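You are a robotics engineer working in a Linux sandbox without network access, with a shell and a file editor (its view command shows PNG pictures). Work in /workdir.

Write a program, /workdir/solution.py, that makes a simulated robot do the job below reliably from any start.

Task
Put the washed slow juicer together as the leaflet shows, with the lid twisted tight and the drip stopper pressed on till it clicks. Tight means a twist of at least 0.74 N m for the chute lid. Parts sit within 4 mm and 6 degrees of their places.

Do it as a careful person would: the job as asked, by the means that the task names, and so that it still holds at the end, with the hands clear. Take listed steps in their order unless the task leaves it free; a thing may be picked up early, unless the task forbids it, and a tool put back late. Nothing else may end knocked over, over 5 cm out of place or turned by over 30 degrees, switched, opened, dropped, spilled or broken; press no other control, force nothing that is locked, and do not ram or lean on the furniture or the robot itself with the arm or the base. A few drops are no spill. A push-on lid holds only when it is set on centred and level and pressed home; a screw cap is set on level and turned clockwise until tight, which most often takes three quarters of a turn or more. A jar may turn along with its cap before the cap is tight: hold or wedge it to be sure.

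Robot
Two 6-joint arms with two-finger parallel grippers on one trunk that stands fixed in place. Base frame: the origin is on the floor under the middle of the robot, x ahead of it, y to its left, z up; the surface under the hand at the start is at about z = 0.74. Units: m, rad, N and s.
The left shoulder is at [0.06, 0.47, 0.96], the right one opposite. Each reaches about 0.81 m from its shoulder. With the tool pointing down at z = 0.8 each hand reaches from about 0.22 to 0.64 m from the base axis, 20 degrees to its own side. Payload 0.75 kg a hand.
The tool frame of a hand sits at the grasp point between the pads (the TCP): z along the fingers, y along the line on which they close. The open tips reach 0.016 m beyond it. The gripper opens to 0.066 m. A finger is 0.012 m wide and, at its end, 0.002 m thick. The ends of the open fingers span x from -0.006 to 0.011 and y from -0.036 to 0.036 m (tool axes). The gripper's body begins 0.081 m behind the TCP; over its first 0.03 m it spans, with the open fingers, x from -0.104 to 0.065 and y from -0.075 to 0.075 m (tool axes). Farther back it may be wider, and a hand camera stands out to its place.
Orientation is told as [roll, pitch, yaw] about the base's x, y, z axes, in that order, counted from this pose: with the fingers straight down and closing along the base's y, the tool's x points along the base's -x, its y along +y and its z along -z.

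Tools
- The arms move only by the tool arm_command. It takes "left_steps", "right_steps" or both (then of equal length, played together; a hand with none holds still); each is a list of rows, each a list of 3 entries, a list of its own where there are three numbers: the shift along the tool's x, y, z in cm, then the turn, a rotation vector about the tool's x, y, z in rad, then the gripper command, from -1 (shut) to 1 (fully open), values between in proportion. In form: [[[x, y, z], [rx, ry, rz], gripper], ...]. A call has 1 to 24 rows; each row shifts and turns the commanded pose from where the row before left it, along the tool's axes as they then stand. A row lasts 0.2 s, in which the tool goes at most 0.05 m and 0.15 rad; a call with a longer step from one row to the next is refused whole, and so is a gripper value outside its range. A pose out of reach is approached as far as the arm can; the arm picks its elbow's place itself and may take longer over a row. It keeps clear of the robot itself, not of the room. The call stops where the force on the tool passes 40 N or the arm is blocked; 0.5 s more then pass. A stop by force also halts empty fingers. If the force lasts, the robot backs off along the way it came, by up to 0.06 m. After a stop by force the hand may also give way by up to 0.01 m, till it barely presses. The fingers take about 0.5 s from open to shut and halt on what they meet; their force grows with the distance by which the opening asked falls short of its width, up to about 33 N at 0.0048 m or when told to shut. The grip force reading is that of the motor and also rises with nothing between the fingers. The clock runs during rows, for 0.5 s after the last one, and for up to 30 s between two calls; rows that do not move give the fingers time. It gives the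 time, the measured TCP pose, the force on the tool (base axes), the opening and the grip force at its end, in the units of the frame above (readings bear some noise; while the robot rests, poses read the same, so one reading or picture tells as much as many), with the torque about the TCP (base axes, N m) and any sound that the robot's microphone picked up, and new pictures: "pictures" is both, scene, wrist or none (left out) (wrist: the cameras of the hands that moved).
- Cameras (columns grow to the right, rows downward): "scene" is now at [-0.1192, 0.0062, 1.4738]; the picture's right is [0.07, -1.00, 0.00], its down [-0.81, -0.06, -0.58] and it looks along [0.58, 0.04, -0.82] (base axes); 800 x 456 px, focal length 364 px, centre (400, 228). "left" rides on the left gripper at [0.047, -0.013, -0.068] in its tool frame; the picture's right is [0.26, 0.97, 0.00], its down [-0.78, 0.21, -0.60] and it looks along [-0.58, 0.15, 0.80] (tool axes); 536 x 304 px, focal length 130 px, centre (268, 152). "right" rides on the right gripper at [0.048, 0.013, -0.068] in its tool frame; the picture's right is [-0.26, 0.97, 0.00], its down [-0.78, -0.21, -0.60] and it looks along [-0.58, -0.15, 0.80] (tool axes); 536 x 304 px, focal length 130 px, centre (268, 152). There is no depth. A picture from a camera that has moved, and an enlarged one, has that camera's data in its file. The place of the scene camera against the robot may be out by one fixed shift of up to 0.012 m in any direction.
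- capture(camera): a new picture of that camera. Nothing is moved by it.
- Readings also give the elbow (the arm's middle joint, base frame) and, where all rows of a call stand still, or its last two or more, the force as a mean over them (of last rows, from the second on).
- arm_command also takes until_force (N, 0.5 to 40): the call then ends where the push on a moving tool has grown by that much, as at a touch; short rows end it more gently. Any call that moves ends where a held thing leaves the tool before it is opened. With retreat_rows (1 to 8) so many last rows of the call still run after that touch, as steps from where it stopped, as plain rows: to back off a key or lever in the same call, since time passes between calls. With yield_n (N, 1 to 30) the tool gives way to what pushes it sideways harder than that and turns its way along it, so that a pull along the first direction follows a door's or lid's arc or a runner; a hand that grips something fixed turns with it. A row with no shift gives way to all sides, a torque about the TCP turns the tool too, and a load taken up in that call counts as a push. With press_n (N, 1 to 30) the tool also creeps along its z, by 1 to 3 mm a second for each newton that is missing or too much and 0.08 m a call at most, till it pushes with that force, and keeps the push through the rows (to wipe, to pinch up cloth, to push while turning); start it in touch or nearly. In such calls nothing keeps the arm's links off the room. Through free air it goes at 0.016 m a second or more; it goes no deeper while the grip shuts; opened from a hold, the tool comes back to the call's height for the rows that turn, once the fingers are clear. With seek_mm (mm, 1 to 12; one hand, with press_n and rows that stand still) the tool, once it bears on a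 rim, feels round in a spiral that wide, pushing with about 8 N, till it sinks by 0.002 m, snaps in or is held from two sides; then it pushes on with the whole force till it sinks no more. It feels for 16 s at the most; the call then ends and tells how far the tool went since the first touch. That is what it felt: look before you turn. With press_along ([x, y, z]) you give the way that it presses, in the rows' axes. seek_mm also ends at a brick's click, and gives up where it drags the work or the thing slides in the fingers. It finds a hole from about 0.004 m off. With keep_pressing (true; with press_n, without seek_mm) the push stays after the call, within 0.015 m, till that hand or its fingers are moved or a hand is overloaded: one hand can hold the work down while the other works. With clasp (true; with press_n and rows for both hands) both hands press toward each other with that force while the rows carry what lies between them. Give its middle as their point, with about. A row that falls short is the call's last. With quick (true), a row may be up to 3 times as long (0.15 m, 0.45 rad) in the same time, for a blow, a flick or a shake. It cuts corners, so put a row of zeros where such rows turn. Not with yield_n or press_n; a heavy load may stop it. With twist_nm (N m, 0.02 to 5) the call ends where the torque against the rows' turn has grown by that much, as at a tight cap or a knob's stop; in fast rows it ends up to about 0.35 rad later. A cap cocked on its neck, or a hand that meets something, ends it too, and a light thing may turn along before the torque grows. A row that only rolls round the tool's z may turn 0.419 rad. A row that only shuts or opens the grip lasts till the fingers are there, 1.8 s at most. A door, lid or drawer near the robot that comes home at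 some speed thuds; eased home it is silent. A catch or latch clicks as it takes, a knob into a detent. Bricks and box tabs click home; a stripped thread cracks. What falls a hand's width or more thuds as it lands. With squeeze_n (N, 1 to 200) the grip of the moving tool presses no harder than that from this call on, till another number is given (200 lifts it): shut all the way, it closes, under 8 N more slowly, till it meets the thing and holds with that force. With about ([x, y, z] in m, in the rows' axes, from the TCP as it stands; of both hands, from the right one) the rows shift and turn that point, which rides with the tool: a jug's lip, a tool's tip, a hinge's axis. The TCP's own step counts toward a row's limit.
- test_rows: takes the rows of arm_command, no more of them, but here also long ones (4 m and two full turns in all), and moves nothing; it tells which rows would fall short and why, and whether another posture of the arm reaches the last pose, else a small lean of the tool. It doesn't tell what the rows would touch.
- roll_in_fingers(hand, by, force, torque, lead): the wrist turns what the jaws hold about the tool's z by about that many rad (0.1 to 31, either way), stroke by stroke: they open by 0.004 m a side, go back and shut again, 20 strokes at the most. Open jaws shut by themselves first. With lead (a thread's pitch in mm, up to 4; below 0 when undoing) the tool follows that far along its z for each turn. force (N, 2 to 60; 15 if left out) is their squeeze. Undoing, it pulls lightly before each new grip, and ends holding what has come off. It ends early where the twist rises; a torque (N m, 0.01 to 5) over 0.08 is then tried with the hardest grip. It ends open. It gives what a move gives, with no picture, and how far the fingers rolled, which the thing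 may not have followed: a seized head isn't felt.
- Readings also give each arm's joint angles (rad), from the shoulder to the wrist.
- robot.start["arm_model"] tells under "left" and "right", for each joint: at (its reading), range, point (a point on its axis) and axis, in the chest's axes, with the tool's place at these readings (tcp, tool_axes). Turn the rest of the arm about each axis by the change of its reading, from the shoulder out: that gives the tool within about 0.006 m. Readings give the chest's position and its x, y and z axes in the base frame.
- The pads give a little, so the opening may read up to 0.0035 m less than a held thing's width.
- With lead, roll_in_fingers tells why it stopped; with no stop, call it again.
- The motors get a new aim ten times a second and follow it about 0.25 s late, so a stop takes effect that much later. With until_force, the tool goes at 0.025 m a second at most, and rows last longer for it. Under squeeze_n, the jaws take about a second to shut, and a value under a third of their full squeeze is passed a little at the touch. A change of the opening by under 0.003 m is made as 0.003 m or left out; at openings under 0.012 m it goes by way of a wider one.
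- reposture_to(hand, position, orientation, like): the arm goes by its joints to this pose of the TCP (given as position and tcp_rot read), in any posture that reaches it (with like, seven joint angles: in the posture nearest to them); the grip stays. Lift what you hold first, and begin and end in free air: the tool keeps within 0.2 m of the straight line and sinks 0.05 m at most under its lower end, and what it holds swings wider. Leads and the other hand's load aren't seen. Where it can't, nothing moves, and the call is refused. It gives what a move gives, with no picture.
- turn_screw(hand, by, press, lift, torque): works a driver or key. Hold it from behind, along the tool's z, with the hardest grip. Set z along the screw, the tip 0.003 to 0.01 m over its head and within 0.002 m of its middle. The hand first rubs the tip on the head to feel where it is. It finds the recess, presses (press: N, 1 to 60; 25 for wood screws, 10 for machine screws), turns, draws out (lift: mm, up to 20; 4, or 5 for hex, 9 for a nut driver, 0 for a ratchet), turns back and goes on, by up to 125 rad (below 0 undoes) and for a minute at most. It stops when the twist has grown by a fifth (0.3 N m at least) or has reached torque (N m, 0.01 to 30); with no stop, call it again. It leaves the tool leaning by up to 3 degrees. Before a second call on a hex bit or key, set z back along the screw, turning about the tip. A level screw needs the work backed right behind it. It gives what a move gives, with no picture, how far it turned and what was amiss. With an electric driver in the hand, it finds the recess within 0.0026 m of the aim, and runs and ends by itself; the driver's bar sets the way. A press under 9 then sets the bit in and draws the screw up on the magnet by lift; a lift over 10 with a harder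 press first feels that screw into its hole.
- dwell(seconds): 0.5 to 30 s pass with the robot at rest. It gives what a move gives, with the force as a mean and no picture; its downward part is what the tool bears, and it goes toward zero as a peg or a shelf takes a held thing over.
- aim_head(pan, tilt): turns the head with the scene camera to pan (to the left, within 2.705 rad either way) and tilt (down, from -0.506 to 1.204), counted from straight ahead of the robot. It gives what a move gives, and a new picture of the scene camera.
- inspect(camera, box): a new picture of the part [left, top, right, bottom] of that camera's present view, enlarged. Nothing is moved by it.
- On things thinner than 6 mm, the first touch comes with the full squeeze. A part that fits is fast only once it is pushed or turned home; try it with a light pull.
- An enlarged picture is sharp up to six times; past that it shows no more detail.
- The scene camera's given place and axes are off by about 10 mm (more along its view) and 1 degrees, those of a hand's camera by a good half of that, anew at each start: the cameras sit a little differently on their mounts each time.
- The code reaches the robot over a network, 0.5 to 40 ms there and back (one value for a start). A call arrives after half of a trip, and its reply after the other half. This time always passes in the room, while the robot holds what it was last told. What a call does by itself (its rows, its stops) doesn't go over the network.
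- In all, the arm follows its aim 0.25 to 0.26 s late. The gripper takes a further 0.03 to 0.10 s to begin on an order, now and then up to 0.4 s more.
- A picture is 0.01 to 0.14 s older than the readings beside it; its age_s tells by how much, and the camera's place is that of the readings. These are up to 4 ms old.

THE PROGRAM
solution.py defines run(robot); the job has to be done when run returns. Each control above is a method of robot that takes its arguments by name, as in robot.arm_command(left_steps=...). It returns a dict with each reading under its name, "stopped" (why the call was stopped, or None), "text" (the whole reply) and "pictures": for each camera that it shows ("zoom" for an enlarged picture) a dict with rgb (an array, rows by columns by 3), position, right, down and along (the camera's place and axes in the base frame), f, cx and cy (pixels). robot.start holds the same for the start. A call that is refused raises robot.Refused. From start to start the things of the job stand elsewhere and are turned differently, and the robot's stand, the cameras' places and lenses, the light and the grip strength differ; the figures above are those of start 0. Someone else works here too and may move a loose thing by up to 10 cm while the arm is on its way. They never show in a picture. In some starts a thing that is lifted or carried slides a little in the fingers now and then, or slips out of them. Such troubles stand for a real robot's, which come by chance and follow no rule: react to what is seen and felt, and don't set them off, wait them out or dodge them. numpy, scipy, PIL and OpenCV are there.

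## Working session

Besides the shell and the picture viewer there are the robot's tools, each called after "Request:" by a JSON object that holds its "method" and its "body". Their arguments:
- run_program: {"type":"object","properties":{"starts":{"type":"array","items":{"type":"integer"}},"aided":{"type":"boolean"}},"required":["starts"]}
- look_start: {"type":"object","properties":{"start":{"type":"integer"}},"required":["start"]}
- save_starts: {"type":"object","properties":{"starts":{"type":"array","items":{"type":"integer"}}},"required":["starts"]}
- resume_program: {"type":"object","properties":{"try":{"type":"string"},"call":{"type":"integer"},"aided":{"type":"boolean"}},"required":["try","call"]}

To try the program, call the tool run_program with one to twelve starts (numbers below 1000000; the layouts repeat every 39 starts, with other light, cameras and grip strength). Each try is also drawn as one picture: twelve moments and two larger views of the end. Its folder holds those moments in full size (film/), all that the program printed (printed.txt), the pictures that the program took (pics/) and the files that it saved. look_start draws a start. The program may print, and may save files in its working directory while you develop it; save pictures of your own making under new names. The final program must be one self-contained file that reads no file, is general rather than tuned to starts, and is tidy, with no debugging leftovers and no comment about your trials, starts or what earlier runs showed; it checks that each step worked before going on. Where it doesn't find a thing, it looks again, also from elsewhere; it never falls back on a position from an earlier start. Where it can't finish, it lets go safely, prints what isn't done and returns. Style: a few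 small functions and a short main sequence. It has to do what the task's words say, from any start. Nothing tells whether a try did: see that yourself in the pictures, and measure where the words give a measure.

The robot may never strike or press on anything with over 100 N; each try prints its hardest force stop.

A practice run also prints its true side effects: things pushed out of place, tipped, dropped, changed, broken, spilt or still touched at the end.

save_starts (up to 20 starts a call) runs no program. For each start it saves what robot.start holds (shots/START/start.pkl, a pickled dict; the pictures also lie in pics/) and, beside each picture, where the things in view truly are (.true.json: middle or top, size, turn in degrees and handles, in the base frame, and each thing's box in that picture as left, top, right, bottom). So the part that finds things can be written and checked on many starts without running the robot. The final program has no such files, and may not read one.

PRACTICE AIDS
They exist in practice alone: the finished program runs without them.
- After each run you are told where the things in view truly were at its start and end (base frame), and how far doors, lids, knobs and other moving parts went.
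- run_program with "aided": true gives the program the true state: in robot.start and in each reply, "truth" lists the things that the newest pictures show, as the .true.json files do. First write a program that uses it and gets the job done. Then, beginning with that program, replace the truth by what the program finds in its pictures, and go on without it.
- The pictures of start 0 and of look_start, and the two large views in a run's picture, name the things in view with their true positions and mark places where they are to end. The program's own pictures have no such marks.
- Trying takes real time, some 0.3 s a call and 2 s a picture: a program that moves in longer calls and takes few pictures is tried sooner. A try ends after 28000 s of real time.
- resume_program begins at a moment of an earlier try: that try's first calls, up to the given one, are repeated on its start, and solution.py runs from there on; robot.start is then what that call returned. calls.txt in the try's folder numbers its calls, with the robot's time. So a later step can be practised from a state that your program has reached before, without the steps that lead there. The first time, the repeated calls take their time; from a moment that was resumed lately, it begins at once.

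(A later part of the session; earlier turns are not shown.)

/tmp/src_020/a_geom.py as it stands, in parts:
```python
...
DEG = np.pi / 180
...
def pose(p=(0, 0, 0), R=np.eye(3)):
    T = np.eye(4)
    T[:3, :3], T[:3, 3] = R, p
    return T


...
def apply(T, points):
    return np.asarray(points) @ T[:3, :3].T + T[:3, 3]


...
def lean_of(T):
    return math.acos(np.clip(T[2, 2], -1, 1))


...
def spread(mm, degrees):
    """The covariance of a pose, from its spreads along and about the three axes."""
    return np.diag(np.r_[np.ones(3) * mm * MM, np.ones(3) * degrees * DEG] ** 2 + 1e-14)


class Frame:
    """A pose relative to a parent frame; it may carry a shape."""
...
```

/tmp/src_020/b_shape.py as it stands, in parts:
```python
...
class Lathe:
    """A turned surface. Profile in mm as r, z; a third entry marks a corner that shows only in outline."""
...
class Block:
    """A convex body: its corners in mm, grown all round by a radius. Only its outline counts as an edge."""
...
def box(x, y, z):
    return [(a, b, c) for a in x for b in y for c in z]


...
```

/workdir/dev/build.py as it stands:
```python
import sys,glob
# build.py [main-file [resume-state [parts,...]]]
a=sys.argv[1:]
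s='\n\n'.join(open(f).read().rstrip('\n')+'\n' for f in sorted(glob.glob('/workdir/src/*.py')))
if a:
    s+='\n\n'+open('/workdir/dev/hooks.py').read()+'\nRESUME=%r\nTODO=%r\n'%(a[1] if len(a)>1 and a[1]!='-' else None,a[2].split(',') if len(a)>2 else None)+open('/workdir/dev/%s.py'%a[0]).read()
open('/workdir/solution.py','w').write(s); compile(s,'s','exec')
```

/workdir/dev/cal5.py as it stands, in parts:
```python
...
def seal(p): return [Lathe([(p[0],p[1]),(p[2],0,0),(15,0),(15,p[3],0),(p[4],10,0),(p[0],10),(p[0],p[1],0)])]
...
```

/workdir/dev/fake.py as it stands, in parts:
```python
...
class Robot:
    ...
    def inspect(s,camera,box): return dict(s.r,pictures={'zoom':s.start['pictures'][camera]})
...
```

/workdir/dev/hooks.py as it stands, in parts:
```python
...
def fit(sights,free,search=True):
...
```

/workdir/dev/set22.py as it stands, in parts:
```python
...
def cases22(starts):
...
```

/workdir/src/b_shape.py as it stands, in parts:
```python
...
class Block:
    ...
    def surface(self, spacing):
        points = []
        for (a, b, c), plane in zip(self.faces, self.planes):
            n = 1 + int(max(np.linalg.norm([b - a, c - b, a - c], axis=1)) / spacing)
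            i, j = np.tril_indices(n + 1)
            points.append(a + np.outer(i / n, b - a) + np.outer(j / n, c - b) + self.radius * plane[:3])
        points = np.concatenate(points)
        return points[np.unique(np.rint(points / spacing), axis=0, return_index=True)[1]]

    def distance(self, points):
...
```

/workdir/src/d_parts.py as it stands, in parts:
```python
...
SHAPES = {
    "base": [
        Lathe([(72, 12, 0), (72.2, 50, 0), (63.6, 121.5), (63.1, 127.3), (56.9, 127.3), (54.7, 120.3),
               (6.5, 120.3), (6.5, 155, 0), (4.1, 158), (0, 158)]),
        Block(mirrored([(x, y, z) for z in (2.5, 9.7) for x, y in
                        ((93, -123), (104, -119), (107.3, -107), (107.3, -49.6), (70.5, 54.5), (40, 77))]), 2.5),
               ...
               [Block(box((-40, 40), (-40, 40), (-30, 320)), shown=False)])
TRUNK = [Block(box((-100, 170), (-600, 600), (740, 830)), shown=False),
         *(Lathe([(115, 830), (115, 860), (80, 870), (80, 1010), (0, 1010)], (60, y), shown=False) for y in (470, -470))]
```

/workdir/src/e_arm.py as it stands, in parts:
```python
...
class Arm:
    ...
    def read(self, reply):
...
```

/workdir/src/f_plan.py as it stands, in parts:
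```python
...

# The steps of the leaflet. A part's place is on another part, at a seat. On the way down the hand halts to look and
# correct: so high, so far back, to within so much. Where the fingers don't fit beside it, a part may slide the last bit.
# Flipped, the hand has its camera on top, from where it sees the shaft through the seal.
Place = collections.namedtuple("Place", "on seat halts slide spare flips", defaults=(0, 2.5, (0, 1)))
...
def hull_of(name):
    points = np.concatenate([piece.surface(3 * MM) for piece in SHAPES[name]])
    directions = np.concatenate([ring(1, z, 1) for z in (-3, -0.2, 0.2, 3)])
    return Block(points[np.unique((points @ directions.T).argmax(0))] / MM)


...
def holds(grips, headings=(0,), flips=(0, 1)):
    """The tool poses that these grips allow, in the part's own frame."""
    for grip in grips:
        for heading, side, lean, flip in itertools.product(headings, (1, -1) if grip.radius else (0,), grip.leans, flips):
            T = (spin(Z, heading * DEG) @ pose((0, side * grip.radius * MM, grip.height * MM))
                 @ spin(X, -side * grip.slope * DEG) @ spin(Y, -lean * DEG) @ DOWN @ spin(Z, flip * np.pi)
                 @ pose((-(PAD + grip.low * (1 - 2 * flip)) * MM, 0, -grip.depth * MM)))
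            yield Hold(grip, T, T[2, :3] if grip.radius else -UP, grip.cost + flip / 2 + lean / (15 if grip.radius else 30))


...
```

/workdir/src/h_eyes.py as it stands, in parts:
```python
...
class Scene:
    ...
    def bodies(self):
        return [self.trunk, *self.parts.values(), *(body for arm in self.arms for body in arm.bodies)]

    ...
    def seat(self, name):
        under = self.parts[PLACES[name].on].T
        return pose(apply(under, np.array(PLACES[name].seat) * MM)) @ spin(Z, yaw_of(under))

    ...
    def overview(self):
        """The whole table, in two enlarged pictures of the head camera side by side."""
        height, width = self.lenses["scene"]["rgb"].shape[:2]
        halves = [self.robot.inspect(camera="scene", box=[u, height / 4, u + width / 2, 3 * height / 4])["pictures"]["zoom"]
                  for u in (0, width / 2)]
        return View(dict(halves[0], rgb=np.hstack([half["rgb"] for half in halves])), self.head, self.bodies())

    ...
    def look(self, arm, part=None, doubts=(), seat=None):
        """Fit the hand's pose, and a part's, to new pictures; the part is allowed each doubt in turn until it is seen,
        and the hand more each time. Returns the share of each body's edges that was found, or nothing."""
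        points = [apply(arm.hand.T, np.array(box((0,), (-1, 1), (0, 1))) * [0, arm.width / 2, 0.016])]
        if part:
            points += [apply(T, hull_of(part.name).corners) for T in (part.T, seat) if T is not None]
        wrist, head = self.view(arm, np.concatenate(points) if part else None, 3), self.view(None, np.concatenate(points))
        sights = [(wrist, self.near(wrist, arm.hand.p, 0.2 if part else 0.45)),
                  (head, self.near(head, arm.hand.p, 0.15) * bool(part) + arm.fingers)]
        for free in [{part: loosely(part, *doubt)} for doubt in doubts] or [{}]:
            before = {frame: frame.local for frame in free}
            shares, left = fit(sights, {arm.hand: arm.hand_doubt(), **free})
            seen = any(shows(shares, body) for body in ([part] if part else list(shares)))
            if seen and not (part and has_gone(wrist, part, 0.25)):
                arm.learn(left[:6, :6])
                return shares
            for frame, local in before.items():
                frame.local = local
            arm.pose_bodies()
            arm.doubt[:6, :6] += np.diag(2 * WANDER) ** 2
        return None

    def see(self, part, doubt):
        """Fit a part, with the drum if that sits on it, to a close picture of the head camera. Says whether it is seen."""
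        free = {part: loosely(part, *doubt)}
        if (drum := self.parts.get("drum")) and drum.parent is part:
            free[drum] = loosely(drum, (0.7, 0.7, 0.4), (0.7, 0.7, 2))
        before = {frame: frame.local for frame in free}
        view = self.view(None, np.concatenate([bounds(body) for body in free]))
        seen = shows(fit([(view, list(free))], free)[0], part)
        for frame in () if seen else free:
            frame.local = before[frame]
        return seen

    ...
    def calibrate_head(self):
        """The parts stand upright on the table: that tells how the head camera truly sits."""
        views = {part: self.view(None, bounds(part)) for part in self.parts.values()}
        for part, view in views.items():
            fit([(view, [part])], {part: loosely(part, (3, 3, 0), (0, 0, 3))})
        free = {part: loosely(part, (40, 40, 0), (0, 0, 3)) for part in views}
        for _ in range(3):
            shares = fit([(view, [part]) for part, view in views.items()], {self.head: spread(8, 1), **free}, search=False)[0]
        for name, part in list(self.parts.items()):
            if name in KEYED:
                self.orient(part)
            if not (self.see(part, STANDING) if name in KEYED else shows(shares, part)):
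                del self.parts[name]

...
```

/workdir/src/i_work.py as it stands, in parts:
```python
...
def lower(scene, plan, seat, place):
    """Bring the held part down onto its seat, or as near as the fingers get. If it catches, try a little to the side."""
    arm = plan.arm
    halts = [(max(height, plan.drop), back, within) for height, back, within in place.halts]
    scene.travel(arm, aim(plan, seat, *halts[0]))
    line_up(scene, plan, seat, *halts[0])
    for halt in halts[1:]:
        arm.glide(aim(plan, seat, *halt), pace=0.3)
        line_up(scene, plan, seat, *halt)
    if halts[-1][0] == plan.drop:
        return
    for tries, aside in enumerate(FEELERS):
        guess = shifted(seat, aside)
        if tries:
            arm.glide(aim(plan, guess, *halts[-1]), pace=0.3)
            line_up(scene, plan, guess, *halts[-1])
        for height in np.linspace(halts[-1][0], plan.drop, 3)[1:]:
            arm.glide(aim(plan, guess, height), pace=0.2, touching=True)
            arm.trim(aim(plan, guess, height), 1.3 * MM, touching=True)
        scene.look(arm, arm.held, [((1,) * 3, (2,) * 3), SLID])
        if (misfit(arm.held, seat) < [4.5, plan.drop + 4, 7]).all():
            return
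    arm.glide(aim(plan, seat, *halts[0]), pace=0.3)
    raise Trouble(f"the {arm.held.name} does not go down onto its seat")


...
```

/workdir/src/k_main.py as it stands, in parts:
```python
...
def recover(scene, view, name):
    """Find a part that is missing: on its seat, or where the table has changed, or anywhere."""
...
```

```bash
cd /workdir && cp -r src /tmp/src_pre_tidy && python3 - <<'E'
import re
def sub(f,a,b):
    p='/workdir/src/'+f; s=open(p).read(); assert s.count(a)==1,(f,a,s.count(a)); open(p,'w').write(s.replace(a,b))
sub('d_parts.py','''TRUNK = [Block(box((-100, 170), (-600, 600), (740, 830)), shown=False),
         *(Lathe([(115, 830), (115, 860), (80, 870), (80, 1010), (0, 1010)], (60, y), shown=False) for y in (470, -470))]''',
'''SHOULDER = [(115, 830), (115, 860), (80, 870), (80, 1010), (0, 1010)]
TRUNK = [Block(box((-100, 170), (-600, 600), (740, 830)), shown=False),
         *(Lathe(SHOULDER, (60, y), shown=False) for y in (470, -470))]''')
sub('f_plan.py','''# The steps of the leaflet. A part's place is on another part, at a seat. On the way down the hand halts to look and
# correct: so high, so far back, to within so much. Where the fingers don't fit beside it, a part may slide the last bit.
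# Flipped, the hand has its camera on top, from where it sees the shaft through the seal.''',
'''# The steps of the leaflet. A part's place is on another part, at a seat. On the way down the hand halts to look and
# correct: so high, so far back, to within so much. Where the fingers don't fit beside it, a part may slide the last
# bit. Flipped, the hand has its camera on top, from where it sees the shaft through the seal.''')
sub('f_plan.py','''        for heading, side, lean, flip in itertools.product(headings, (1, -1) if grip.radius else (0,), grip.leans, flips):''',
'''        sides, dearer = ((1, -1), 1 / 15) if grip.radius else ((0,), 1 / 30)
        for heading, side, lean, flip in itertools.product(headings, sides, grip.leans, flips):''')
sub('f_plan.py','''grip.cost + flip / 2 + lean / (15 if grip.radius else 30))''','''grip.cost + flip / 2 + lean * dearer)''')
sub('h_eyes.py','''        halves = [self.robot.inspect(camera="scene", box=[u, height / 4, u + width / 2, 3 * height / 4])["pictures"]["zoom"]
                  for u in (0, width / 2)]''','''        areas = [[u, height / 4, u + width / 2, 3 * height / 4] for u in (0, width / 2)]
        halves = [self.robot.inspect(camera="scene", box=area)["pictures"]["zoom"] for area in areas]''')
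sub('h_eyes.py','''        wrist, head = self.view(arm, np.concatenate(points) if part else None, 3), self.view(None, np.concatenate(points))
''','''        points = np.concatenate(points)
        wrist, head = self.view(arm, points if part else None, 3), self.view(None, points)
''')
sub('h_eyes.py','''"""Fit a part, with the drum if that sits on it, to a close picture of the head camera. Says whether it is seen."""''',
'''"""Fit a part, with the drum if that sits on it, to a close picture of the head. Says whether it is seen."""''')
sub('h_eyes.py','''        for _ in range(3):
            shares = fit([(view, [part]) for part, view in views.items()], {self.head: spread(8, 1), **free}, search=False)[0]''',
'''        sights = [(view, [part]) for part, view in views.items()]
        for _ in range(3):
            shares = fit(sights, {self.head: spread(8, 1), **free}, search=False)[0]''')
sub('i_work.py','''"""Bring the held part down onto its seat, or as near as the fingers get. If it catches, try a little to the side."""''',
'''"""Bring the held part down onto its seat, or as near as the fingers get. If it catches, try a little aside."""''')
E
awk 'length>120 {print FILENAME":"FNR": "length}' src/*.py
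cat > dev/rec22.py <<'E'
from set22 import *
import time
class S(Scene):
    def __init__(s,c):
        s.c=c; s.parts={b.name:b for b in c.bodies if b.name}; s.trunk=c.bodies[0]; s.arms=[]; s.head=c.view.camera
        s.lost={c.name:Frame(pose((.4,0,.74)),shape=SHAPES[c.name],name=c.name)}; s.last_seen={c.name:c.before}
    def view(s,*a,**k): return s.c.close
for c in cases22([int(a) for a in sys.argv[1:]]):
    s=S(c); t=time.time(); r=recover(s,c.view,c.name); p=s.parts.get(c.name)
    print(c.st,c.name,c.tilt,r,p and 'd%.0f t%.0f'%(1e3*np.linalg.norm(apply(p.T,hull_of(c.name).middle)[:2]-c.true),lean_of(p.T)/DEG),'%.0fs'%(time.time()-t),flush=True)
E
python3 dev/build.py; export OMP_NUM_THREADS=1 OPENBLAS_NUM_THREADS=1; cd dev; head -20 picsof.py; (timeout 500 python3 rec22.py 39 42 > /tmp/r1.txt 2>&1 &) ; timeout 500 python3 rec22.py 45 47 2>&1 | tail -30; sleep 20; cat /tmp/r1.txt
```

```text
from lib import *
import json,re
def calls(run):
    "call number -> (kind, args text, readings dict, picture dict)"
    out={};cur=None
    for l in open(f'/workdir/runs/{run}/raw.txt'):
        m=re.match(r'(\d+) (\w+) (\{.*)',l)
        if m: cur=out[int(m.group(1))]=dict(kind=m.group(2),args=m.group(3)); continue
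        m=re.match(r' ?([\w ]+): (\[.*\]|[-\d.]+)$',l.strip())
        if m and cur is not None: cur[m.group(1)]=json.loads(m.group(2))
    files=sorted(glob.glob(f'/workdir/runs/{run}/pics/*_zoom.png'),key=lambda f:int(os.path.basename(f).split('_')[0]))
    ins=[n for n in out if out[n]['kind']=='inspect']
    assert len(files)==len(ins),(len(files),len(ins))
    for n,f in zip(ins,files): out[n]['file']=f
    return out
def picture(c):
    P=json.load(open(c['file'][:-3]+'json')); P['rgb']=cv2.imread(c['file'])[...,::-1].copy(); return P
def reading(C,n,hand):
    while hand+'_position' not in C[n]: n-=1
    r=C[n]; return pose(r[hand+'_position'],Rotation.from_euler('xyz',r[hand+'_tcp_rot']).as_matrix())@DOWN, r[hand+'_grip_width'], r[hand+'_grip_force']
45 pot t90 True d2 t91 11s
45 stopper t0 True d2 t0 1s
45 seal t0 False None 8s
45 basket t86 True d2 t86 14s
45 auger t0 True d3 t0 1s
45 pusher t81 True d2 t80 20s
47 pot t0 True d1 t0 12s
47 beaker t90 True d1 t90 16s
47 sieve t0 True d85 t43 24s
47 cage t85 True d1 t85 22s
47 auger t98 True d1 t98 16s
39 pot t91 True d2 t88 11s
39 sieve t20 True d2 t20 16s
39 drum t0 True d4 t0 49s
39 basket t86 True d2 t86 15s
39 auger t98 False None 13s
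39 pusher t81 True d2 t81 21s
42 pot t90 True d6 t89 12s
42 seal t180 True d1 t180 9s
42 cage t85 True d1 t85 19s
```

```bash
cd /workdir && export OMP_NUM_THREADS=1 OPENBLAS_NUM_THREADS=1 && python3 dev/build.py main_log && timeout 550 python3 dev/fake.py 3 2>&1 | tail -3; cp -r src /tmp/src_023
```

```text
The juicer is put together.
3 time 366 calls 485 []
```

Request:
{"method": "run_program", "body": {"starts": [40,41,43,44,46,48,50,53,55,58], "aided": true}}

```text
start 40: the program ran to its end; ended at 756 s after 618 calls; force stops 0; side effects: none; picture: runs/023_start40/film.png
truly, at the start (base frame, m): juicer motor base middle [0.482, -0.029, 0.831], turned -91.0 degrees; juice beaker middle [0.273, -0.187, 0.782], turned -79.0 degrees; pulp pot middle [0.242, -0.422, 0.782], turned -19.0 degrees; froth sieve middle [0.38, -0.241, 0.753], turned -28.0 degrees; juicer drum middle [0.495, 0.232, 0.78], turned -87.0 degrees; shaft seal middle [0.292, 0.245, 0.745], turned -19.0 degrees; wiper cage middle [0.495, 0.437, 0.773], turned 143.0 degrees; strainer basket middle [0.312, 0.344, 0.774], turned 179.0 degrees; juicer auger middle [0.547, -0.489, 0.778], turned -145.0 degrees; fruit hopper middle [0.384, -0.526, 0.763], turned -167.0 degrees; fruit pusher middle [0.269, -0.339, 0.786], turned 10.0 degrees; drip stopper middle [0.275, 0.143, 0.749], turned -127.0 degrees; chute lid middle [0.662, -0.238, 0.777], turned -78.0 degrees
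truly, at the end (base frame, m): juicer motor base middle [0.482, -0.029, 0.831], turned -91.0 degrees; juice beaker middle [0.422, 0.042, 0.794], turned -16.0 degrees; pulp pot middle [0.417, -0.098, 0.794], turned 165.0 degrees; froth sieve middle [0.423, 0.041, 0.836], turned 13.0 degrees; juicer drum middle [0.497, -0.029, 0.9], turned -92.0 degrees; shaft seal middle [0.507, -0.028, 0.871], turned 179.0 degrees; wiper cage middle [0.507, -0.028, 0.899], turned 164.0 degrees; strainer basket middle [0.507, -0.027, 0.9], turned -103.0 degrees; juicer auger middle [0.507, -0.029, 0.914], turned -71.0 degrees; fruit hopper middle [0.507, -0.028, 1.014], turned -21.0 degrees; fruit pusher middle [0.507, -0.028, 1.002], turned 111.0 degrees; drip stopper middle [0.435, 0.035, 0.895], turned -60.0 degrees; chute lid middle [0.507, -0.028, 0.965], turned -154.0 degrees
The juicer is put together.

start 41: the program ran to its end; ended at 811 s after 710 calls; force stops 0; side effects: none; picture: runs/023_start41/film.png
truly, at the start (base frame, m): juicer motor base middle [0.47, 0.018, 0.831], turned -97.0 degrees; juice beaker middle [0.384, -0.162, 0.782], turned -110.0 degrees; pulp pot middle [0.388, -0.298, 0.782], turned -92.0 degrees; froth sieve middle [0.295, -0.279, 0.753], turned -80.0 degrees; juicer drum middle [0.597, 0.247, 0.78], turned -95.0 degrees; shaft seal middle [0.307, -0.067, 0.745], turned -125.0 degrees; wiper cage middle [0.517, 0.423, 0.773], turned 111.0 degrees; strainer basket middle [0.345, 0.398, 0.774], turned 112.0 degrees; juicer auger middle [0.663, -0.263, 0.778], turned -80.0 degrees; fruit hopper middle [0.521, -0.442, 0.763], turned 8.0 degrees; fruit pusher middle [0.282, -0.371, 0.786], turned 114.0 degrees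; drip stopper middle [0.345, 0.172, 0.749], turned -106.0 degrees; chute lid middle [0.527, -0.237, 0.777], turned -92.0 degrees
truly, at the end (base frame, m): juicer motor base middle [0.47, 0.018, 0.831], turned -97.0 degrees; juice beaker middle [0.416, 0.096, 0.794], turned -49.0 degrees; pulp pot middle [0.4, -0.043, 0.794], turned -69.0 degrees; froth sieve middle [0.416, 0.095, 0.836], turned 26.0 degrees; juicer drum middle [0.485, 0.016, 0.9], turned -97.0 degrees; shaft seal middle [0.495, 0.016, 0.871], turned -160.0 degrees; strainer basket middle [0.496, 0.015, 0.9], turned 14.0 degrees; fruit hopper middle [0.494, 0.017, 1.014], turned -10.0 degrees; fruit pusher middle [0.494, 0.016, 1.002], turned 42.0 degrees; drip stopper middle [0.428, 0.084, 0.895], turned 0.0 degrees; chute lid middle [0.495, 0.016, 0.965], turned 142.0 degrees
The juicer is put together.

start 43: the program ran to its end; ended at 732 s after 649 calls; force stops 0; side effects: none; picture: runs/023_start43/film.png
truly, at the start (base frame, m): juicer motor base middle [0.554, 0.061, 0.831], turned -88.0 degrees; juice beaker middle [0.429, -0.133, 0.782], turned -97.0 degrees; pulp pot middle [0.346, -0.368, 0.782], turned 139.0 degrees; froth sieve middle [0.378, 0.156, 0.753], turned 85.0 degrees; juicer drum middle [0.616, 0.315, 0.78], turned -88.0 degrees; shaft seal middle [0.375, 0.235, 0.745], turned 119.0 degrees; wiper cage middle [0.55, 0.51, 0.773], turned -87.0 degrees; strainer basket middle [0.393, 0.343, 0.774], turned 80.0 degrees; juicer auger middle [0.736, -0.261, 0.778], turned -142.0 degrees; fruit hopper middle [0.522, -0.357, 0.763], turned -68.0 degrees; fruit pusher middle [0.409, -0.219, 0.786], turned -36.0 degrees; drip stopper middle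 [0.419, 0.439, 0.749], turned -126.0 degrees; chute lid middle [0.582, -0.161, 0.777], turned -98.0 degrees; leaflet middle [0.83, 0.277, 0.873], turned -92.0 degrees
truly, at the end (base frame, m): juicer motor base middle [0.554, 0.061, 0.831], turned -88.0 degrees; juice beaker middle [0.49, 0.129, 0.794], turned -53.0 degrees; pulp pot middle [0.492, -0.011, 0.794], turned -148.0 degrees; froth sieve middle [0.491, 0.129, 0.836], turned 93.0 degrees; juicer drum middle [0.568, 0.061, 0.9], turned -89.0 degrees; shaft seal middle [0.579, 0.063, 0.871], turned -40.0 degrees; wiper cage middle [0.578, 0.063, 0.899], turned 174.0 degrees; strainer basket middle [0.578, 0.064, 0.9], turned 134.0 degrees; fruit hopper middle [0.578, 0.063, 1.014], turned -115.0 degrees; fruit pusher middle [0.579, 0.063, 1.002], turned 69.0 degrees; drip stopper middle [0.503, 0.12, 0.895], turned -90.0 degrees; chute lid middle [0.578, 0.063, 0.965], turned 143.0 degrees
The juicer is put together.

start 44: the program ran to its end; ended at 756 s after 671 calls; force stops 0; side effects: none; picture: runs/023_start44/film.png
truly, at the start (base frame, m): juicer motor base middle [0.421, 0.039, 0.831], turned -89.0 degrees; juice beaker middle [0.246, -0.193, 0.782], turned 105.0 degrees; pulp pot middle [0.483, -0.256, 0.782], turned -161.0 degrees; froth sieve middle [0.237, 0.066, 0.753], turned -119.0 degrees; juicer drum middle [0.477, 0.287, 0.78], turned -74.0 degrees; shaft seal middle [0.255, 0.439, 0.745], turned -101.0 degrees; wiper cage middle [0.55, 0.528, 0.773], turned 73.0 degrees; strainer basket middle [0.314, 0.564, 0.774], turned -51.0 degrees; juicer auger middle [0.502, -0.367, 0.778], turned 90.0 degrees; fruit hopper middle [0.299, -0.425, 0.763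], turned 127.0 degrees; fruit pusher middle [0.253, -0.289, 0.786], turned 77.0 degrees; drip stopper middle [0.32, 0.301, 0.749], turned -127.0 degrees; chute lid middle [0.635, -0.082, 0.777], turned 31.0 degrees
truly, at the end (base frame, m): juicer motor base middle [0.421, 0.039, 0.831], turned -89.0 degrees; juice beaker middle [0.358, 0.108, 0.794], turned -166.0 degrees; pulp pot middle [0.36, -0.031, 0.794], turned -142.0 degrees; froth sieve middle [0.359, 0.109, 0.836], turned -15.0 degrees; juicer drum middle [0.436, 0.039, 0.9], turned -91.0 degrees; shaft seal middle [0.446, 0.039, 0.871], turned 49.0 degrees; wiper cage middle [0.447, 0.041, 0.899], turned 55.0 degrees; strainer basket middle [0.447, 0.039, 0.9], turned -80.0 degrees; fruit hopper middle [0.447, 0.041, 1.014], turned 48.0 degrees; fruit pusher middle [0.446, 0.041, 1.002], turned 3.0 degrees; drip stopper middle [0.373, 0.1, 0.895], turned -55.0 degrees; chute lid middle [0.446, 0.04, 0.965], turned -42.0 degrees
The juicer is put together.

start 46: the program ran to its end; ended at 715 s after 598 calls; force stops 0; side effects: none; picture: runs/023_start46/film.png
truly, at the start (base frame, m): juicer motor base middle [0.459, 0.018, 0.831], turned -105.0 degrees; juice beaker middle [0.533, -0.2, 0.782], turned -75.0 degrees; pulp pot middle [0.234, -0.345, 0.782], turned -59.0 degrees; froth sieve middle [0.27, 0.047, 0.753], turned 37.0 degrees; juicer drum middle [0.49, 0.269, 0.78], turned -95.0 degrees; shaft seal middle [0.333, 0.215, 0.745], turned 74.0 degrees; wiper cage middle [0.482, 0.465, 0.773], turned 86.0 degrees; strainer basket middle [0.32, 0.397, 0.774], turned -89.0 degrees; juicer auger middle [0.618, -0.349, 0.778], turned 128.0 degrees; fruit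 hopper middle [0.357, -0.477, 0.763], turned -172.0 degrees; fruit pusher middle [0.254, -0.22, 0.786], turned -82.0 degrees; drip stopper middle [0.384, 0.518, 0.749], turned 28.0 degrees; chute lid middle [0.373, -0.305, 0.777], turned -87.0 degrees
truly, at the end (base frame, m): juicer motor base middle [0.459, 0.018, 0.831], turned -105.0 degrees; juice beaker middle [0.416, 0.101, 0.794], turned -157.0 degrees; pulp pot middle [0.381, -0.034, 0.794], turned 84.0 degrees; froth sieve middle [0.416, 0.101, 0.836], turned 64.0 degrees; juicer drum middle [0.473, 0.013, 0.9], turned -106.0 degrees; shaft seal middle [0.483, 0.012, 0.871], turned -150.0 degrees; wiper cage middle [0.483, 0.012, 0.899], turned -20.0 degrees; strainer basket middle [0.484, 0.013, 0.9], turned 162.0 degrees; fruit hopper middle [0.484, 0.013, 1.014], turned 144.0 degrees; fruit pusher middle [0.484, 0.013, 1.002], turned -43.0 degrees; drip stopper middle [0.428, 0.09, 0.895], turned 44.0 degrees; chute lid middle [0.483, 0.012, 0.965], turned 125.0 degrees
The juicer is put together.

start 48: the program ran to its end; ended at 735 s after 621 calls; force stops 0; side effects: none; picture: runs/023_start48/film.png
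truly, at the start (base frame, m): juicer motor base middle [0.507, 0.006, 0.831], turned -95.0 degrees; juice beaker middle [0.411, -0.159, 0.782], turned -92.0 degrees; pulp pot middle [0.353, -0.33, 0.782], turned -73.0 degrees; froth sieve middle [0.309, -0.132, 0.753], turned -130.0 degrees; juicer drum middle [0.455, 0.236, 0.78], turned -82.0 degrees; shaft seal middle [0.308, 0.125, 0.745], turned -105.0 degrees; wiper cage middle [0.578, 0.507, 0.773], turned 56.0 degrees; strainer basket middle [0.378, 0.483, 0.774], turned -7.0 degrees; juicer auger middle [0.635, -0.416, 0.778], turned -80.0 degrees; fruit hopper middle [0.503, -0.504, 0.763], turned -51.0 degrees; fruit pusher middle [0.376, -0.232, 0.786], turned -1.0 degrees; drip stopper middle [0.275, 0.323, 0.749], turned 0.0 degrees; chute lid middle [0.576, -0.252, 0.777], turned 157.0 degrees
truly, at the end (base frame, m): juicer motor base middle [0.507, 0.006, 0.831], turned -95.0 degrees; juice beaker middle [0.45, 0.08, 0.794], turned -55.0 degrees; pulp pot middle [0.439, -0.058, 0.794], turned -71.0 degrees; froth sieve middle [0.451, 0.078, 0.836], turned -104.0 degrees; juicer drum middle [0.52, 0.003, 0.9], turned -94.0 degrees; shaft seal middle [0.531, 0.004, 0.871], turned 128.0 degrees; wiper cage middle [0.531, 0.004, 0.899], turned -48.0 degrees; strainer basket middle [0.53, 0.005, 0.9], turned -137.0 degrees; fruit hopper middle [0.53, 0.005, 1.014], turned -106.0 degrees; fruit pusher middle [0.529, 0.006, 1.002], turned -83.0 degrees; drip stopper middle [0.46, 0.069, 0.895], turned -105.0 degrees; chute lid middle [0.53, 0.004, 0.965], turned 58.0 degrees
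The juicer is put together.

start 50: the program ran to its end; ended at 443 s after 345 calls; force stops 0; side effects: none; picture: runs/023_start50/film.png
truly, at the start (base frame, m): juicer motor base middle [0.503, -0.003, 0.831], turned -89.0 degrees; juice beaker middle [0.4, -0.237, 0.782], turned 94.0 degrees; pulp pot middle [0.313, -0.315, 0.782], turned -65.0 degrees; froth sieve middle [0.283, -0.063, 0.753], turned -66.0 degrees; juicer drum middle [0.481, 0.234, 0.78], turned 95.0 degrees; shaft seal middle [0.205, 0.231, 0.745], turned 170.0 degrees; wiper cage middle [0.442, 0.435, 0.773], turned 29.0 degrees; strainer basket middle [0.298, 0.175, 0.774], turned 6.0 degrees; juicer auger middle [0.663, -0.417, 0.778], turned -177.0 degrees; fruit hopper middle [0.396, -0.517, 0.763], turned -178.0 degrees; fruit pusher middle [0.279, -0.425, 0.786], turned 86.0 degrees; drip stopper middle [0.208, 0.144, 0.749], turned -129.0 degrees; chute lid middle [0.573, -0.248, 0.777], turned 102.0 degrees
truly, at the end (base frame, m): juicer motor base middle [0.503, -0.003, 0.831], turned -89.0 degrees; juice beaker middle [0.439, 0.065, 0.794], turned 148.0 degrees; pulp pot middle [0.441, -0.073, 0.795], turned -24.0 degrees; froth sieve middle [0.439, 0.066, 0.836], turned -60.0 degrees; juicer drum middle [0.517, -0.005, 0.901], turned -90.0 degrees; shaft seal middle [0.205, 0.231, 0.745], turned 170.0 degrees; wiper cage middle [0.442, 0.435, 0.773], turned 29.0 degrees; strainer basket middle [0.298, 0.175, 0.774], turned 6.0 degrees; juicer auger middle [0.663, -0.417, 0.778], turned -177.0 degrees; fruit hopper middle [0.396, -0.517, 0.763], turned -178.0 degrees; fruit pusher middle [0.279, -0.425, 0.786], turned 86.0 degrees; drip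 stopper middle [0.453, 0.056, 0.894], turned 33.0 degrees; chute lid middle [0.573, -0.248, 0.777], turned 102.0 degrees
Stopped: the seal is not where it was; something holds the left arm back. Not done: seal, cage, basket, auger, lid, hopper, pusher.

start 53: the program ran to its end; ended at 706 s after 597 calls; force stops 0; side effects: none; picture: runs/023_start53/film.png
truly, at the start (base frame, m): juicer motor base middle [0.471, -0.014, 0.831], turned -98.0 degrees; juice beaker middle [0.414, -0.23, 0.782], turned -104.0 degrees; pulp pot middle [0.403, -0.343, 0.782], turned -155.0 degrees; froth sieve middle [0.304, -0.225, 0.753], turned -113.0 degrees; juicer drum middle [0.55, 0.231, 0.78], turned -88.0 degrees; shaft seal middle [0.276, -0.11, 0.745], turned 179.0 degrees; wiper cage middle [0.474, 0.419, 0.773], turned 101.0 degrees; strainer basket middle [0.312, 0.42, 0.774], turned -74.0 degrees; juicer auger middle [0.64, -0.4, 0.778], turned 121.0 degrees; fruit hopper middle [0.421, -0.516, 0.763], turned 49.0 degrees; fruit pusher middle [0.233, -0.319, 0.786], turned -152.0 degrees; drip stopper middle [0.249, -0.027, 0.749], turned 145.0 degrees; chute lid middle [0.565, -0.233, 0.777], turned -85.0 degrees
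truly, at the end (base frame, m): juicer motor base middle [0.471, -0.014, 0.831], turned -98.0 degrees; juice beaker middle [0.42, 0.065, 0.794], turned -177.0 degrees; pulp pot middle [0.399, -0.074, 0.794], turned -132.0 degrees; froth sieve middle [0.419, 0.065, 0.836], turned 150.0 degrees; juicer drum middle [0.485, -0.017, 0.9], turned -98.0 degrees; shaft seal middle [0.495, -0.017, 0.871], turned -21.0 degrees; strainer basket middle [0.494, -0.016, 0.9], turned -16.0 degrees; fruit hopper middle [0.495, -0.016, 1.014], turned 20.0 degrees; fruit pusher middle [0.495, -0.016, 1.002], turned 123.0 degrees; drip stopper middle [0.429, 0.052, 0.895], turned 169.0 degrees; chute lid middle [0.495, -0.017, 0.965], turned -178.0 degrees
The juicer is put together.

start 55: the program ran to its end; ended at 747 s after 671 calls; force stops 0; side effects: none; picture: runs/023_start55/film.png
truly, at the start (base frame, m): juicer motor base middle [0.571, 0.019, 0.831], turned -85.0 degrees; juice beaker middle [0.433, -0.261, 0.782], turned -104.0 degrees; pulp pot middle [0.343, -0.37, 0.782], turned 83.0 degrees; froth sieve middle [0.385, -0.175, 0.753], turned -102.0 degrees; juicer drum middle [0.597, 0.271, 0.78], turned -73.0 degrees; shaft seal middle [0.398, -0.048, 0.745], turned 179.0 degrees; wiper cage middle [0.555, 0.481, 0.773], turned -105.0 degrees; strainer basket middle [0.404, 0.421, 0.774], turned 164.0 degrees; juicer auger middle [0.608, -0.454, 0.778], turned -50.0 degrees; fruit hopper middle [0.479, -0.405, 0.763], turned -91.0 degrees; fruit pusher middle [0.338, -0.288, 0.786], turned 116.0 degrees; drip stopper middle [0.397, 0.091, 0.749], turned 59.0 degrees; chute lid middle [0.614, -0.252, 0.777], turned -112.0 degrees
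truly, at the end (base frame, m): juicer motor base middle [0.571, 0.019, 0.831], turned -85.0 degrees; juice beaker middle [0.503, 0.085, 0.794], turned -10.0 degrees; pulp pot middle [0.516, -0.055, 0.794], turned 70.0 degrees; froth sieve middle [0.504, 0.085, 0.836], turned -19.0 degrees; juicer drum middle [0.586, 0.02, 0.9], turned -86.0 degrees; shaft seal middle [0.596, 0.022, 0.871], turned 123.0 degrees; wiper cage middle [0.596, 0.022, 0.899], turned 136.0 degrees; strainer basket middle [0.597, 0.023, 0.9], turned 33.0 degrees; juicer auger middle [0.596, 0.022, 0.914], turned -64.0 degrees; fruit hopper middle [0.595, 0.022, 1.014], turned 35.0 degrees; fruit pusher middle [0.596, 0.022, 1.002], turned -125.0 degrees; drip stopper middle [0.517, 0.076, 0.895], turned 70.0 degrees; chute lid middle [0.595, 0.022, 0.965], turned -154.0 degrees
The juicer is put together.

start 58: the program ran to its end; ended at 749 s after 644 calls; force stops 0; side effects: none; picture: runs/023_start58/film.png
truly, at the start (base frame, m): juicer motor base middle [0.563, 0.016, 0.831], turned -85.0 degrees; juice beaker middle [0.502, -0.198, 0.782], turned -110.0 degrees; pulp pot middle [0.385, -0.17, 0.782], turned 142.0 degrees; froth sieve middle [0.344, -0.367, 0.753], turned 52.0 degrees; juicer drum middle [0.595, 0.251, 0.78], turned -94.0 degrees; shaft seal middle [0.364, 0.209, 0.745], turned 91.0 degrees; wiper cage middle [0.532, 0.449, 0.773], turned 121.0 degrees; strainer basket middle [0.373, 0.438, 0.774], turned 131.0 degrees; juicer auger middle [0.646, -0.373, 0.778], turned -133.0 degrees; fruit hopper middle [0.486, -0.402, 0.763], turned 97.0 degrees; fruit pusher middle [0.402, -0.26, 0.786], turned -66.0 degrees; drip stopper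 middle [0.4, 0.092, 0.749], turned -129.0 degrees; chute lid middle [0.697, -0.22, 0.777], turned -71.0 degrees
truly, at the end (base frame, m): juicer motor base middle [0.563, 0.016, 0.831], turned -85.0 degrees; juice beaker middle [0.494, 0.079, 0.794], turned 165.0 degrees; pulp pot middle [0.506, -0.059, 0.794], turned 142.0 degrees; froth sieve middle [0.495, 0.079, 0.836], turned 3.0 degrees; juicer drum middle [0.577, 0.017, 0.9], turned -85.0 degrees; shaft seal middle [0.587, 0.019, 0.871], turned -123.0 degrees; strainer basket middle [0.587, 0.019, 0.9], turned -118.0 degrees; fruit hopper middle [0.586, 0.019, 1.014], turned -139.0 degrees; fruit pusher middle [0.585, 0.02, 1.002], turned -162.0 degrees; drip stopper middle [0.508, 0.072, 0.895], turned -114.0 degrees; chute lid middle [0.587, 0.019, 0.965], turned -158.0 degrees
The juicer is put together.
```

```bash
cd /workdir; grep -n "STATE seal" runs/023_start50/log.txt; sed -n '/STATE seal/,$p' runs/023_start50/log.txt | cut -c1-230 | head -120; grep -c TROUBLE runs/023_start*/log.txt
```

```text
368:293 368s STATE seal {'arm_command': '133:385s', 'aim_head': '1:3s', 'inspectscene': '101:225s', 'inspectleft': '37:57s', 'inspectright': '21:33s'} cpu 159 mem 237772
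293 368s STATE seal {'arm_command': '133:385s', 'aim_head': '1:3s', 'inspectscene': '101:225s', 'inspectleft': '37:57s', 'inspectright': '21:33s'} cpu 159 mem 237772
293 368s - clear_hands  0.0s
295 368s - find seal False False | true 205 231 z0..10 t0 y170 0.5s
296 368s   fit base:0.71 drum:0.69 | base [ 0.1 -0.   0.  -0.  -0.   0. ] drum [ 0.   0.3  0.2  0.2  0.  -0. ] 0.3s
296 368s       base 505.7 -15.2 z0.0 t0.0 y-91 | true 503 -3 z0..182 t0 y-89
296 368s       drum 519.9 -17.3 z122.2 t1.7 y-91 | true 517 -5 z118..204 t2 y-90
297 374s   travel l miss 4
299 374s   fit bask:0.81 beak:0.15 cage:0.15 pot:0.65 base:0.52 drum:0.10 f:0.65 f:0.82 | hand [-1.2  1.3 -1.8 -0.2 -0.3  0.3] 0.4s
299 374s      per view []
300 374s - confirm True seal 214.1 227.4 z-0.0 t0.0 y0 0.0s
300 374s - find seal True seal 214.1 227.4 z-0.0 t0.0 y0 | true 205 231 z0..10 t0 y170 0.2s
301 378s   travel l miss 2
301 378s - look_around  1.4s
301 378s - take_stock seal misfit [ 398.2 -125.5    0. ] | true 205 231 z0..10 t0 y170 | base base 505.7 -15.2 z0.0 t0.0 y-91 true 503 -3 z0..182 t0 y-89 3.2s
301 378s PLAN seal left lean 28 flip 1 pinch 0 cost 21.1 drop 39 5.3s
301 378s - plan_part  5.4s
302 386s   travel l miss 2
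304 386s   fit bask:0.95 seal:0.51 f:1.00 f:1.00 | hand [ 0.3  0.7  1.3 -0.3  0.1  0.3] seal [ 0.3 -0.5 -0.1 -0.   0.   0. ] 0.3s
304 386s      per view [['seal 89 0.79'], ['seal 73 0.16']]
304 386s       seal 214.3 226.9 z-0.1 t0.0 y0 | true 205 231 z0..10 t0 y170
304 386s - lose seal 0.0s
304 386s TROUBLE in pick_up Trouble the seal is not where it was
306 390s   glide l x1 miss [-1.1 -1.  -0.6] 0.4deg F [-1.5 -0.9 -5.4] Mz 0.0 w53.6
307 393s   travel l miss 5
307 393s - clear_hands  0.2s
309 393s - find seal False False | true 205 231 z0..10 t0 y170 0.5s
310 393s   fit base:0.69 drum:0.69 | base [-0.1  0.   0.  -0.  -0.  -0. ] drum [ 0.  0.  0.  0. -0. -0.] 0.3s
310 393s       base 505.7 -15.1 z0.0 t0.0 y-91 | true 503 -3 z0..182 t0 y-89
310 393s       drum 519.9 -17.2 z122.3 t1.7 y-91 | true 517 -5 z118..204 t2 y-90
311 397s   travel l miss 4
313 397s   fit bask:0.80 cage:0.63 base:0.10 f:0.15 f:0.94 | hand [-0.7  0.2 -0.8 -0.2 -0.  -0.2] 0.4s
313 397s      per view []
314 397s - confirm True seal 214.1 226.2 z-0.0 t0.0 y0 0.0s
314 397s - find seal True seal 214.1 226.2 z-0.0 t0.0 y0 | true 205 231 z0..10 t0 y170 0.2s
315 401s   travel l miss 3
315 401s - look_around  1.4s
315 401s - take_stock seal misfit [ 397.4 -125.5    0. ] | true 205 231 z0..10 t0 y170 | base base 505.7 -15.1 z0.0 t0.0 y-91 true 503 -3 z0..182 t0 y-89 3.2s
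315 401s PLAN seal left lean 36 flip 1 pinch 0 cost 22.7 drop 46 5.3s
315 401s - plan_part  5.4s
316 410s   travel l miss 3
318 410s   fit bask:0.94 seal:0.57 f:0.93 f:0.98 | hand [ 0.4  1.2  1.7 -0.5  0.2  0.1] seal [ 0.1  0.4 -0.   0.  -0.   0. ] 0.3s
318 410s      per view [['seal 88 0.91'], ['seal 73 0.16']]
318 410s       seal 214.2 226.6 z-0.0 t0.0 y0 | true 205 231 z0..10 t0 y170
320 410s   fit bask:0.94 seal:0.57 f:0.91 f:0.98 | hand [-0.   0.3  0.2 -0.1  0.  -0.1] seal [ 0.1  0.2 -0.1  0.  -0.  -0. ] 0.3s
320 410s      per view [['seal 88 0.90'], ['seal 73 0.18']]
320 410s       seal 214.3 226.8 z-0.1 t0.0 y-0 | true 205 231 z0..10 t0 y170
322 413s   glide l x2 miss [-18.5 -50.9 -63.9] 2.2deg F [-0.3  0.1 -4.9] Mz 0.02 w49.7
322 413s TROUBLE in pick_up Trouble something holds the left arm back
325 416s   glide l x2 miss [ -7.6 -34.3 -40.1] 1.6deg F [ 0.1 -0.8 -4.9] Mz 0.05 w53.6
325 416s TROUBLE in clear_hands Trouble something holds the left arm back
326 419s   travel l miss 17
326 419s - clear_hands  0.1s
328 419s - lose seal 0.0s
328 419s - find seal False False | true 205 231 z0..10 t0 y170 0.4s
329 419s   fit base:0.70 drum:0.69 | base [-0.  0.  0. -0. -0. -0.] drum [ 0. -0.  0. -0.  0.  0.] 0.3s
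329 419s       base 505.7 -15.1 z0.0 t0.0 y-91 | true 503 -3 z0..182 t0 y-89
329 419s       drum 519.9 -17.3 z122.3 t1.7 y-91 | true 517 -5 z118..204 t2 y-90
330 423s   travel l miss 5
332 423s   fit bask:0.74 cage:0.60 base:0.40 f:0.15 f:0.97 | hand [-0.5  0.5 -1.1 -0.2 -0.  -0.3] 0.4s
332 423s      per view []
333 423s - confirm True seal 214.1 226.3 z-0.0 t0.0 y0 0.0s
333 423s - find seal True seal 214.1 226.3 z-0.0 t0.0 y0 | true 205 231 z0..10 t0 y170 0.2s
334 427s   travel l miss 2
334 427s - look_around  1.4s
334 427s - take_stock seal misfit [ 397.5 -125.5    0. ] | true 205 231 z0..10 t0 y170 | base base 505.7 -15.1 z0.0 t0.0 y-91 true 503 -3 z0..182 t0 y-89 3.1s
334 427s PLAN seal left lean 36 flip 1 pinch 0 cost 22.7 drop 46 5.4s
334 427s - plan_part  5.5s
335 436s   travel l miss 6
337 436s   fit bask:0.97 seal:0.56 f:0.96 f:0.98 | hand [ 0.2  1.6  1.1 -0.5  0.1  0.1] seal [ 0.2  0.4 -0.   0.  -0.   0. ] 0.3s
337 436s      per view [['seal 87 0.89'], ['seal 73 0.18']]
337 436s       seal 214.3 226.6 z-0.0 t0.0 y0 | true 205 231 z0..10 t0 y170
339 436s   fit bask:0.97 seal:0.56 f:0.93 f:0.98 | hand [-0.4  0.5  0.4  0.  -0.1 -0.1] seal [-0.1  0.1 -0.   0.  -0.  -0. ] 0.3s
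339 436s      per view [['seal 87 0.90'], ['seal 73 0.16']]
339 436s       seal 214.2 226.7 z-0.0 t0.0 y-0 | true 205 231 z0..10 t0 y170
341 440s   glide l x2 miss [-18.5 -53.7 -63.5] 2.6deg F [-0.6  0.1 -4.5] Mz 0.01 w49.7
341 440s TROUBLE in pick_up Trouble something holds the left arm back
344 443s   glide l x2 miss [ -3. -32. -39.] 2.1deg F [-1.3 -1.  -4.2] Mz 0.04 w53.6
344 443s TROUBLE in clear_hands Trouble something holds the left arm back
345 443s END base 503 -3 z0..182 t0 y-89 | drum 517 -5 z118..204 t2 y-90 | pot 441 -73 z12..97 t0 y-24 | beaker 439 65 z12..97 t0 y148 | sieve 439 66 z83..109 t0 y-60 | seal 205 231 z0..10 t0 y170 | stopper 453 56 z145..164 t2 y33
345 443s cpu 189
runs/023_start40/log.txt:2
runs/023_start41/log.txt:1
runs/023_start43/log.txt:0
runs/023_start44/log.txt:0
runs/023_start46/log.txt:0
runs/023_start48/log.txt:0
runs/023_start50/log.txt:5
runs/023_start53/log.txt:0
runs/023_start55/log.txt:0
runs/023_start58/log.txt:0
```

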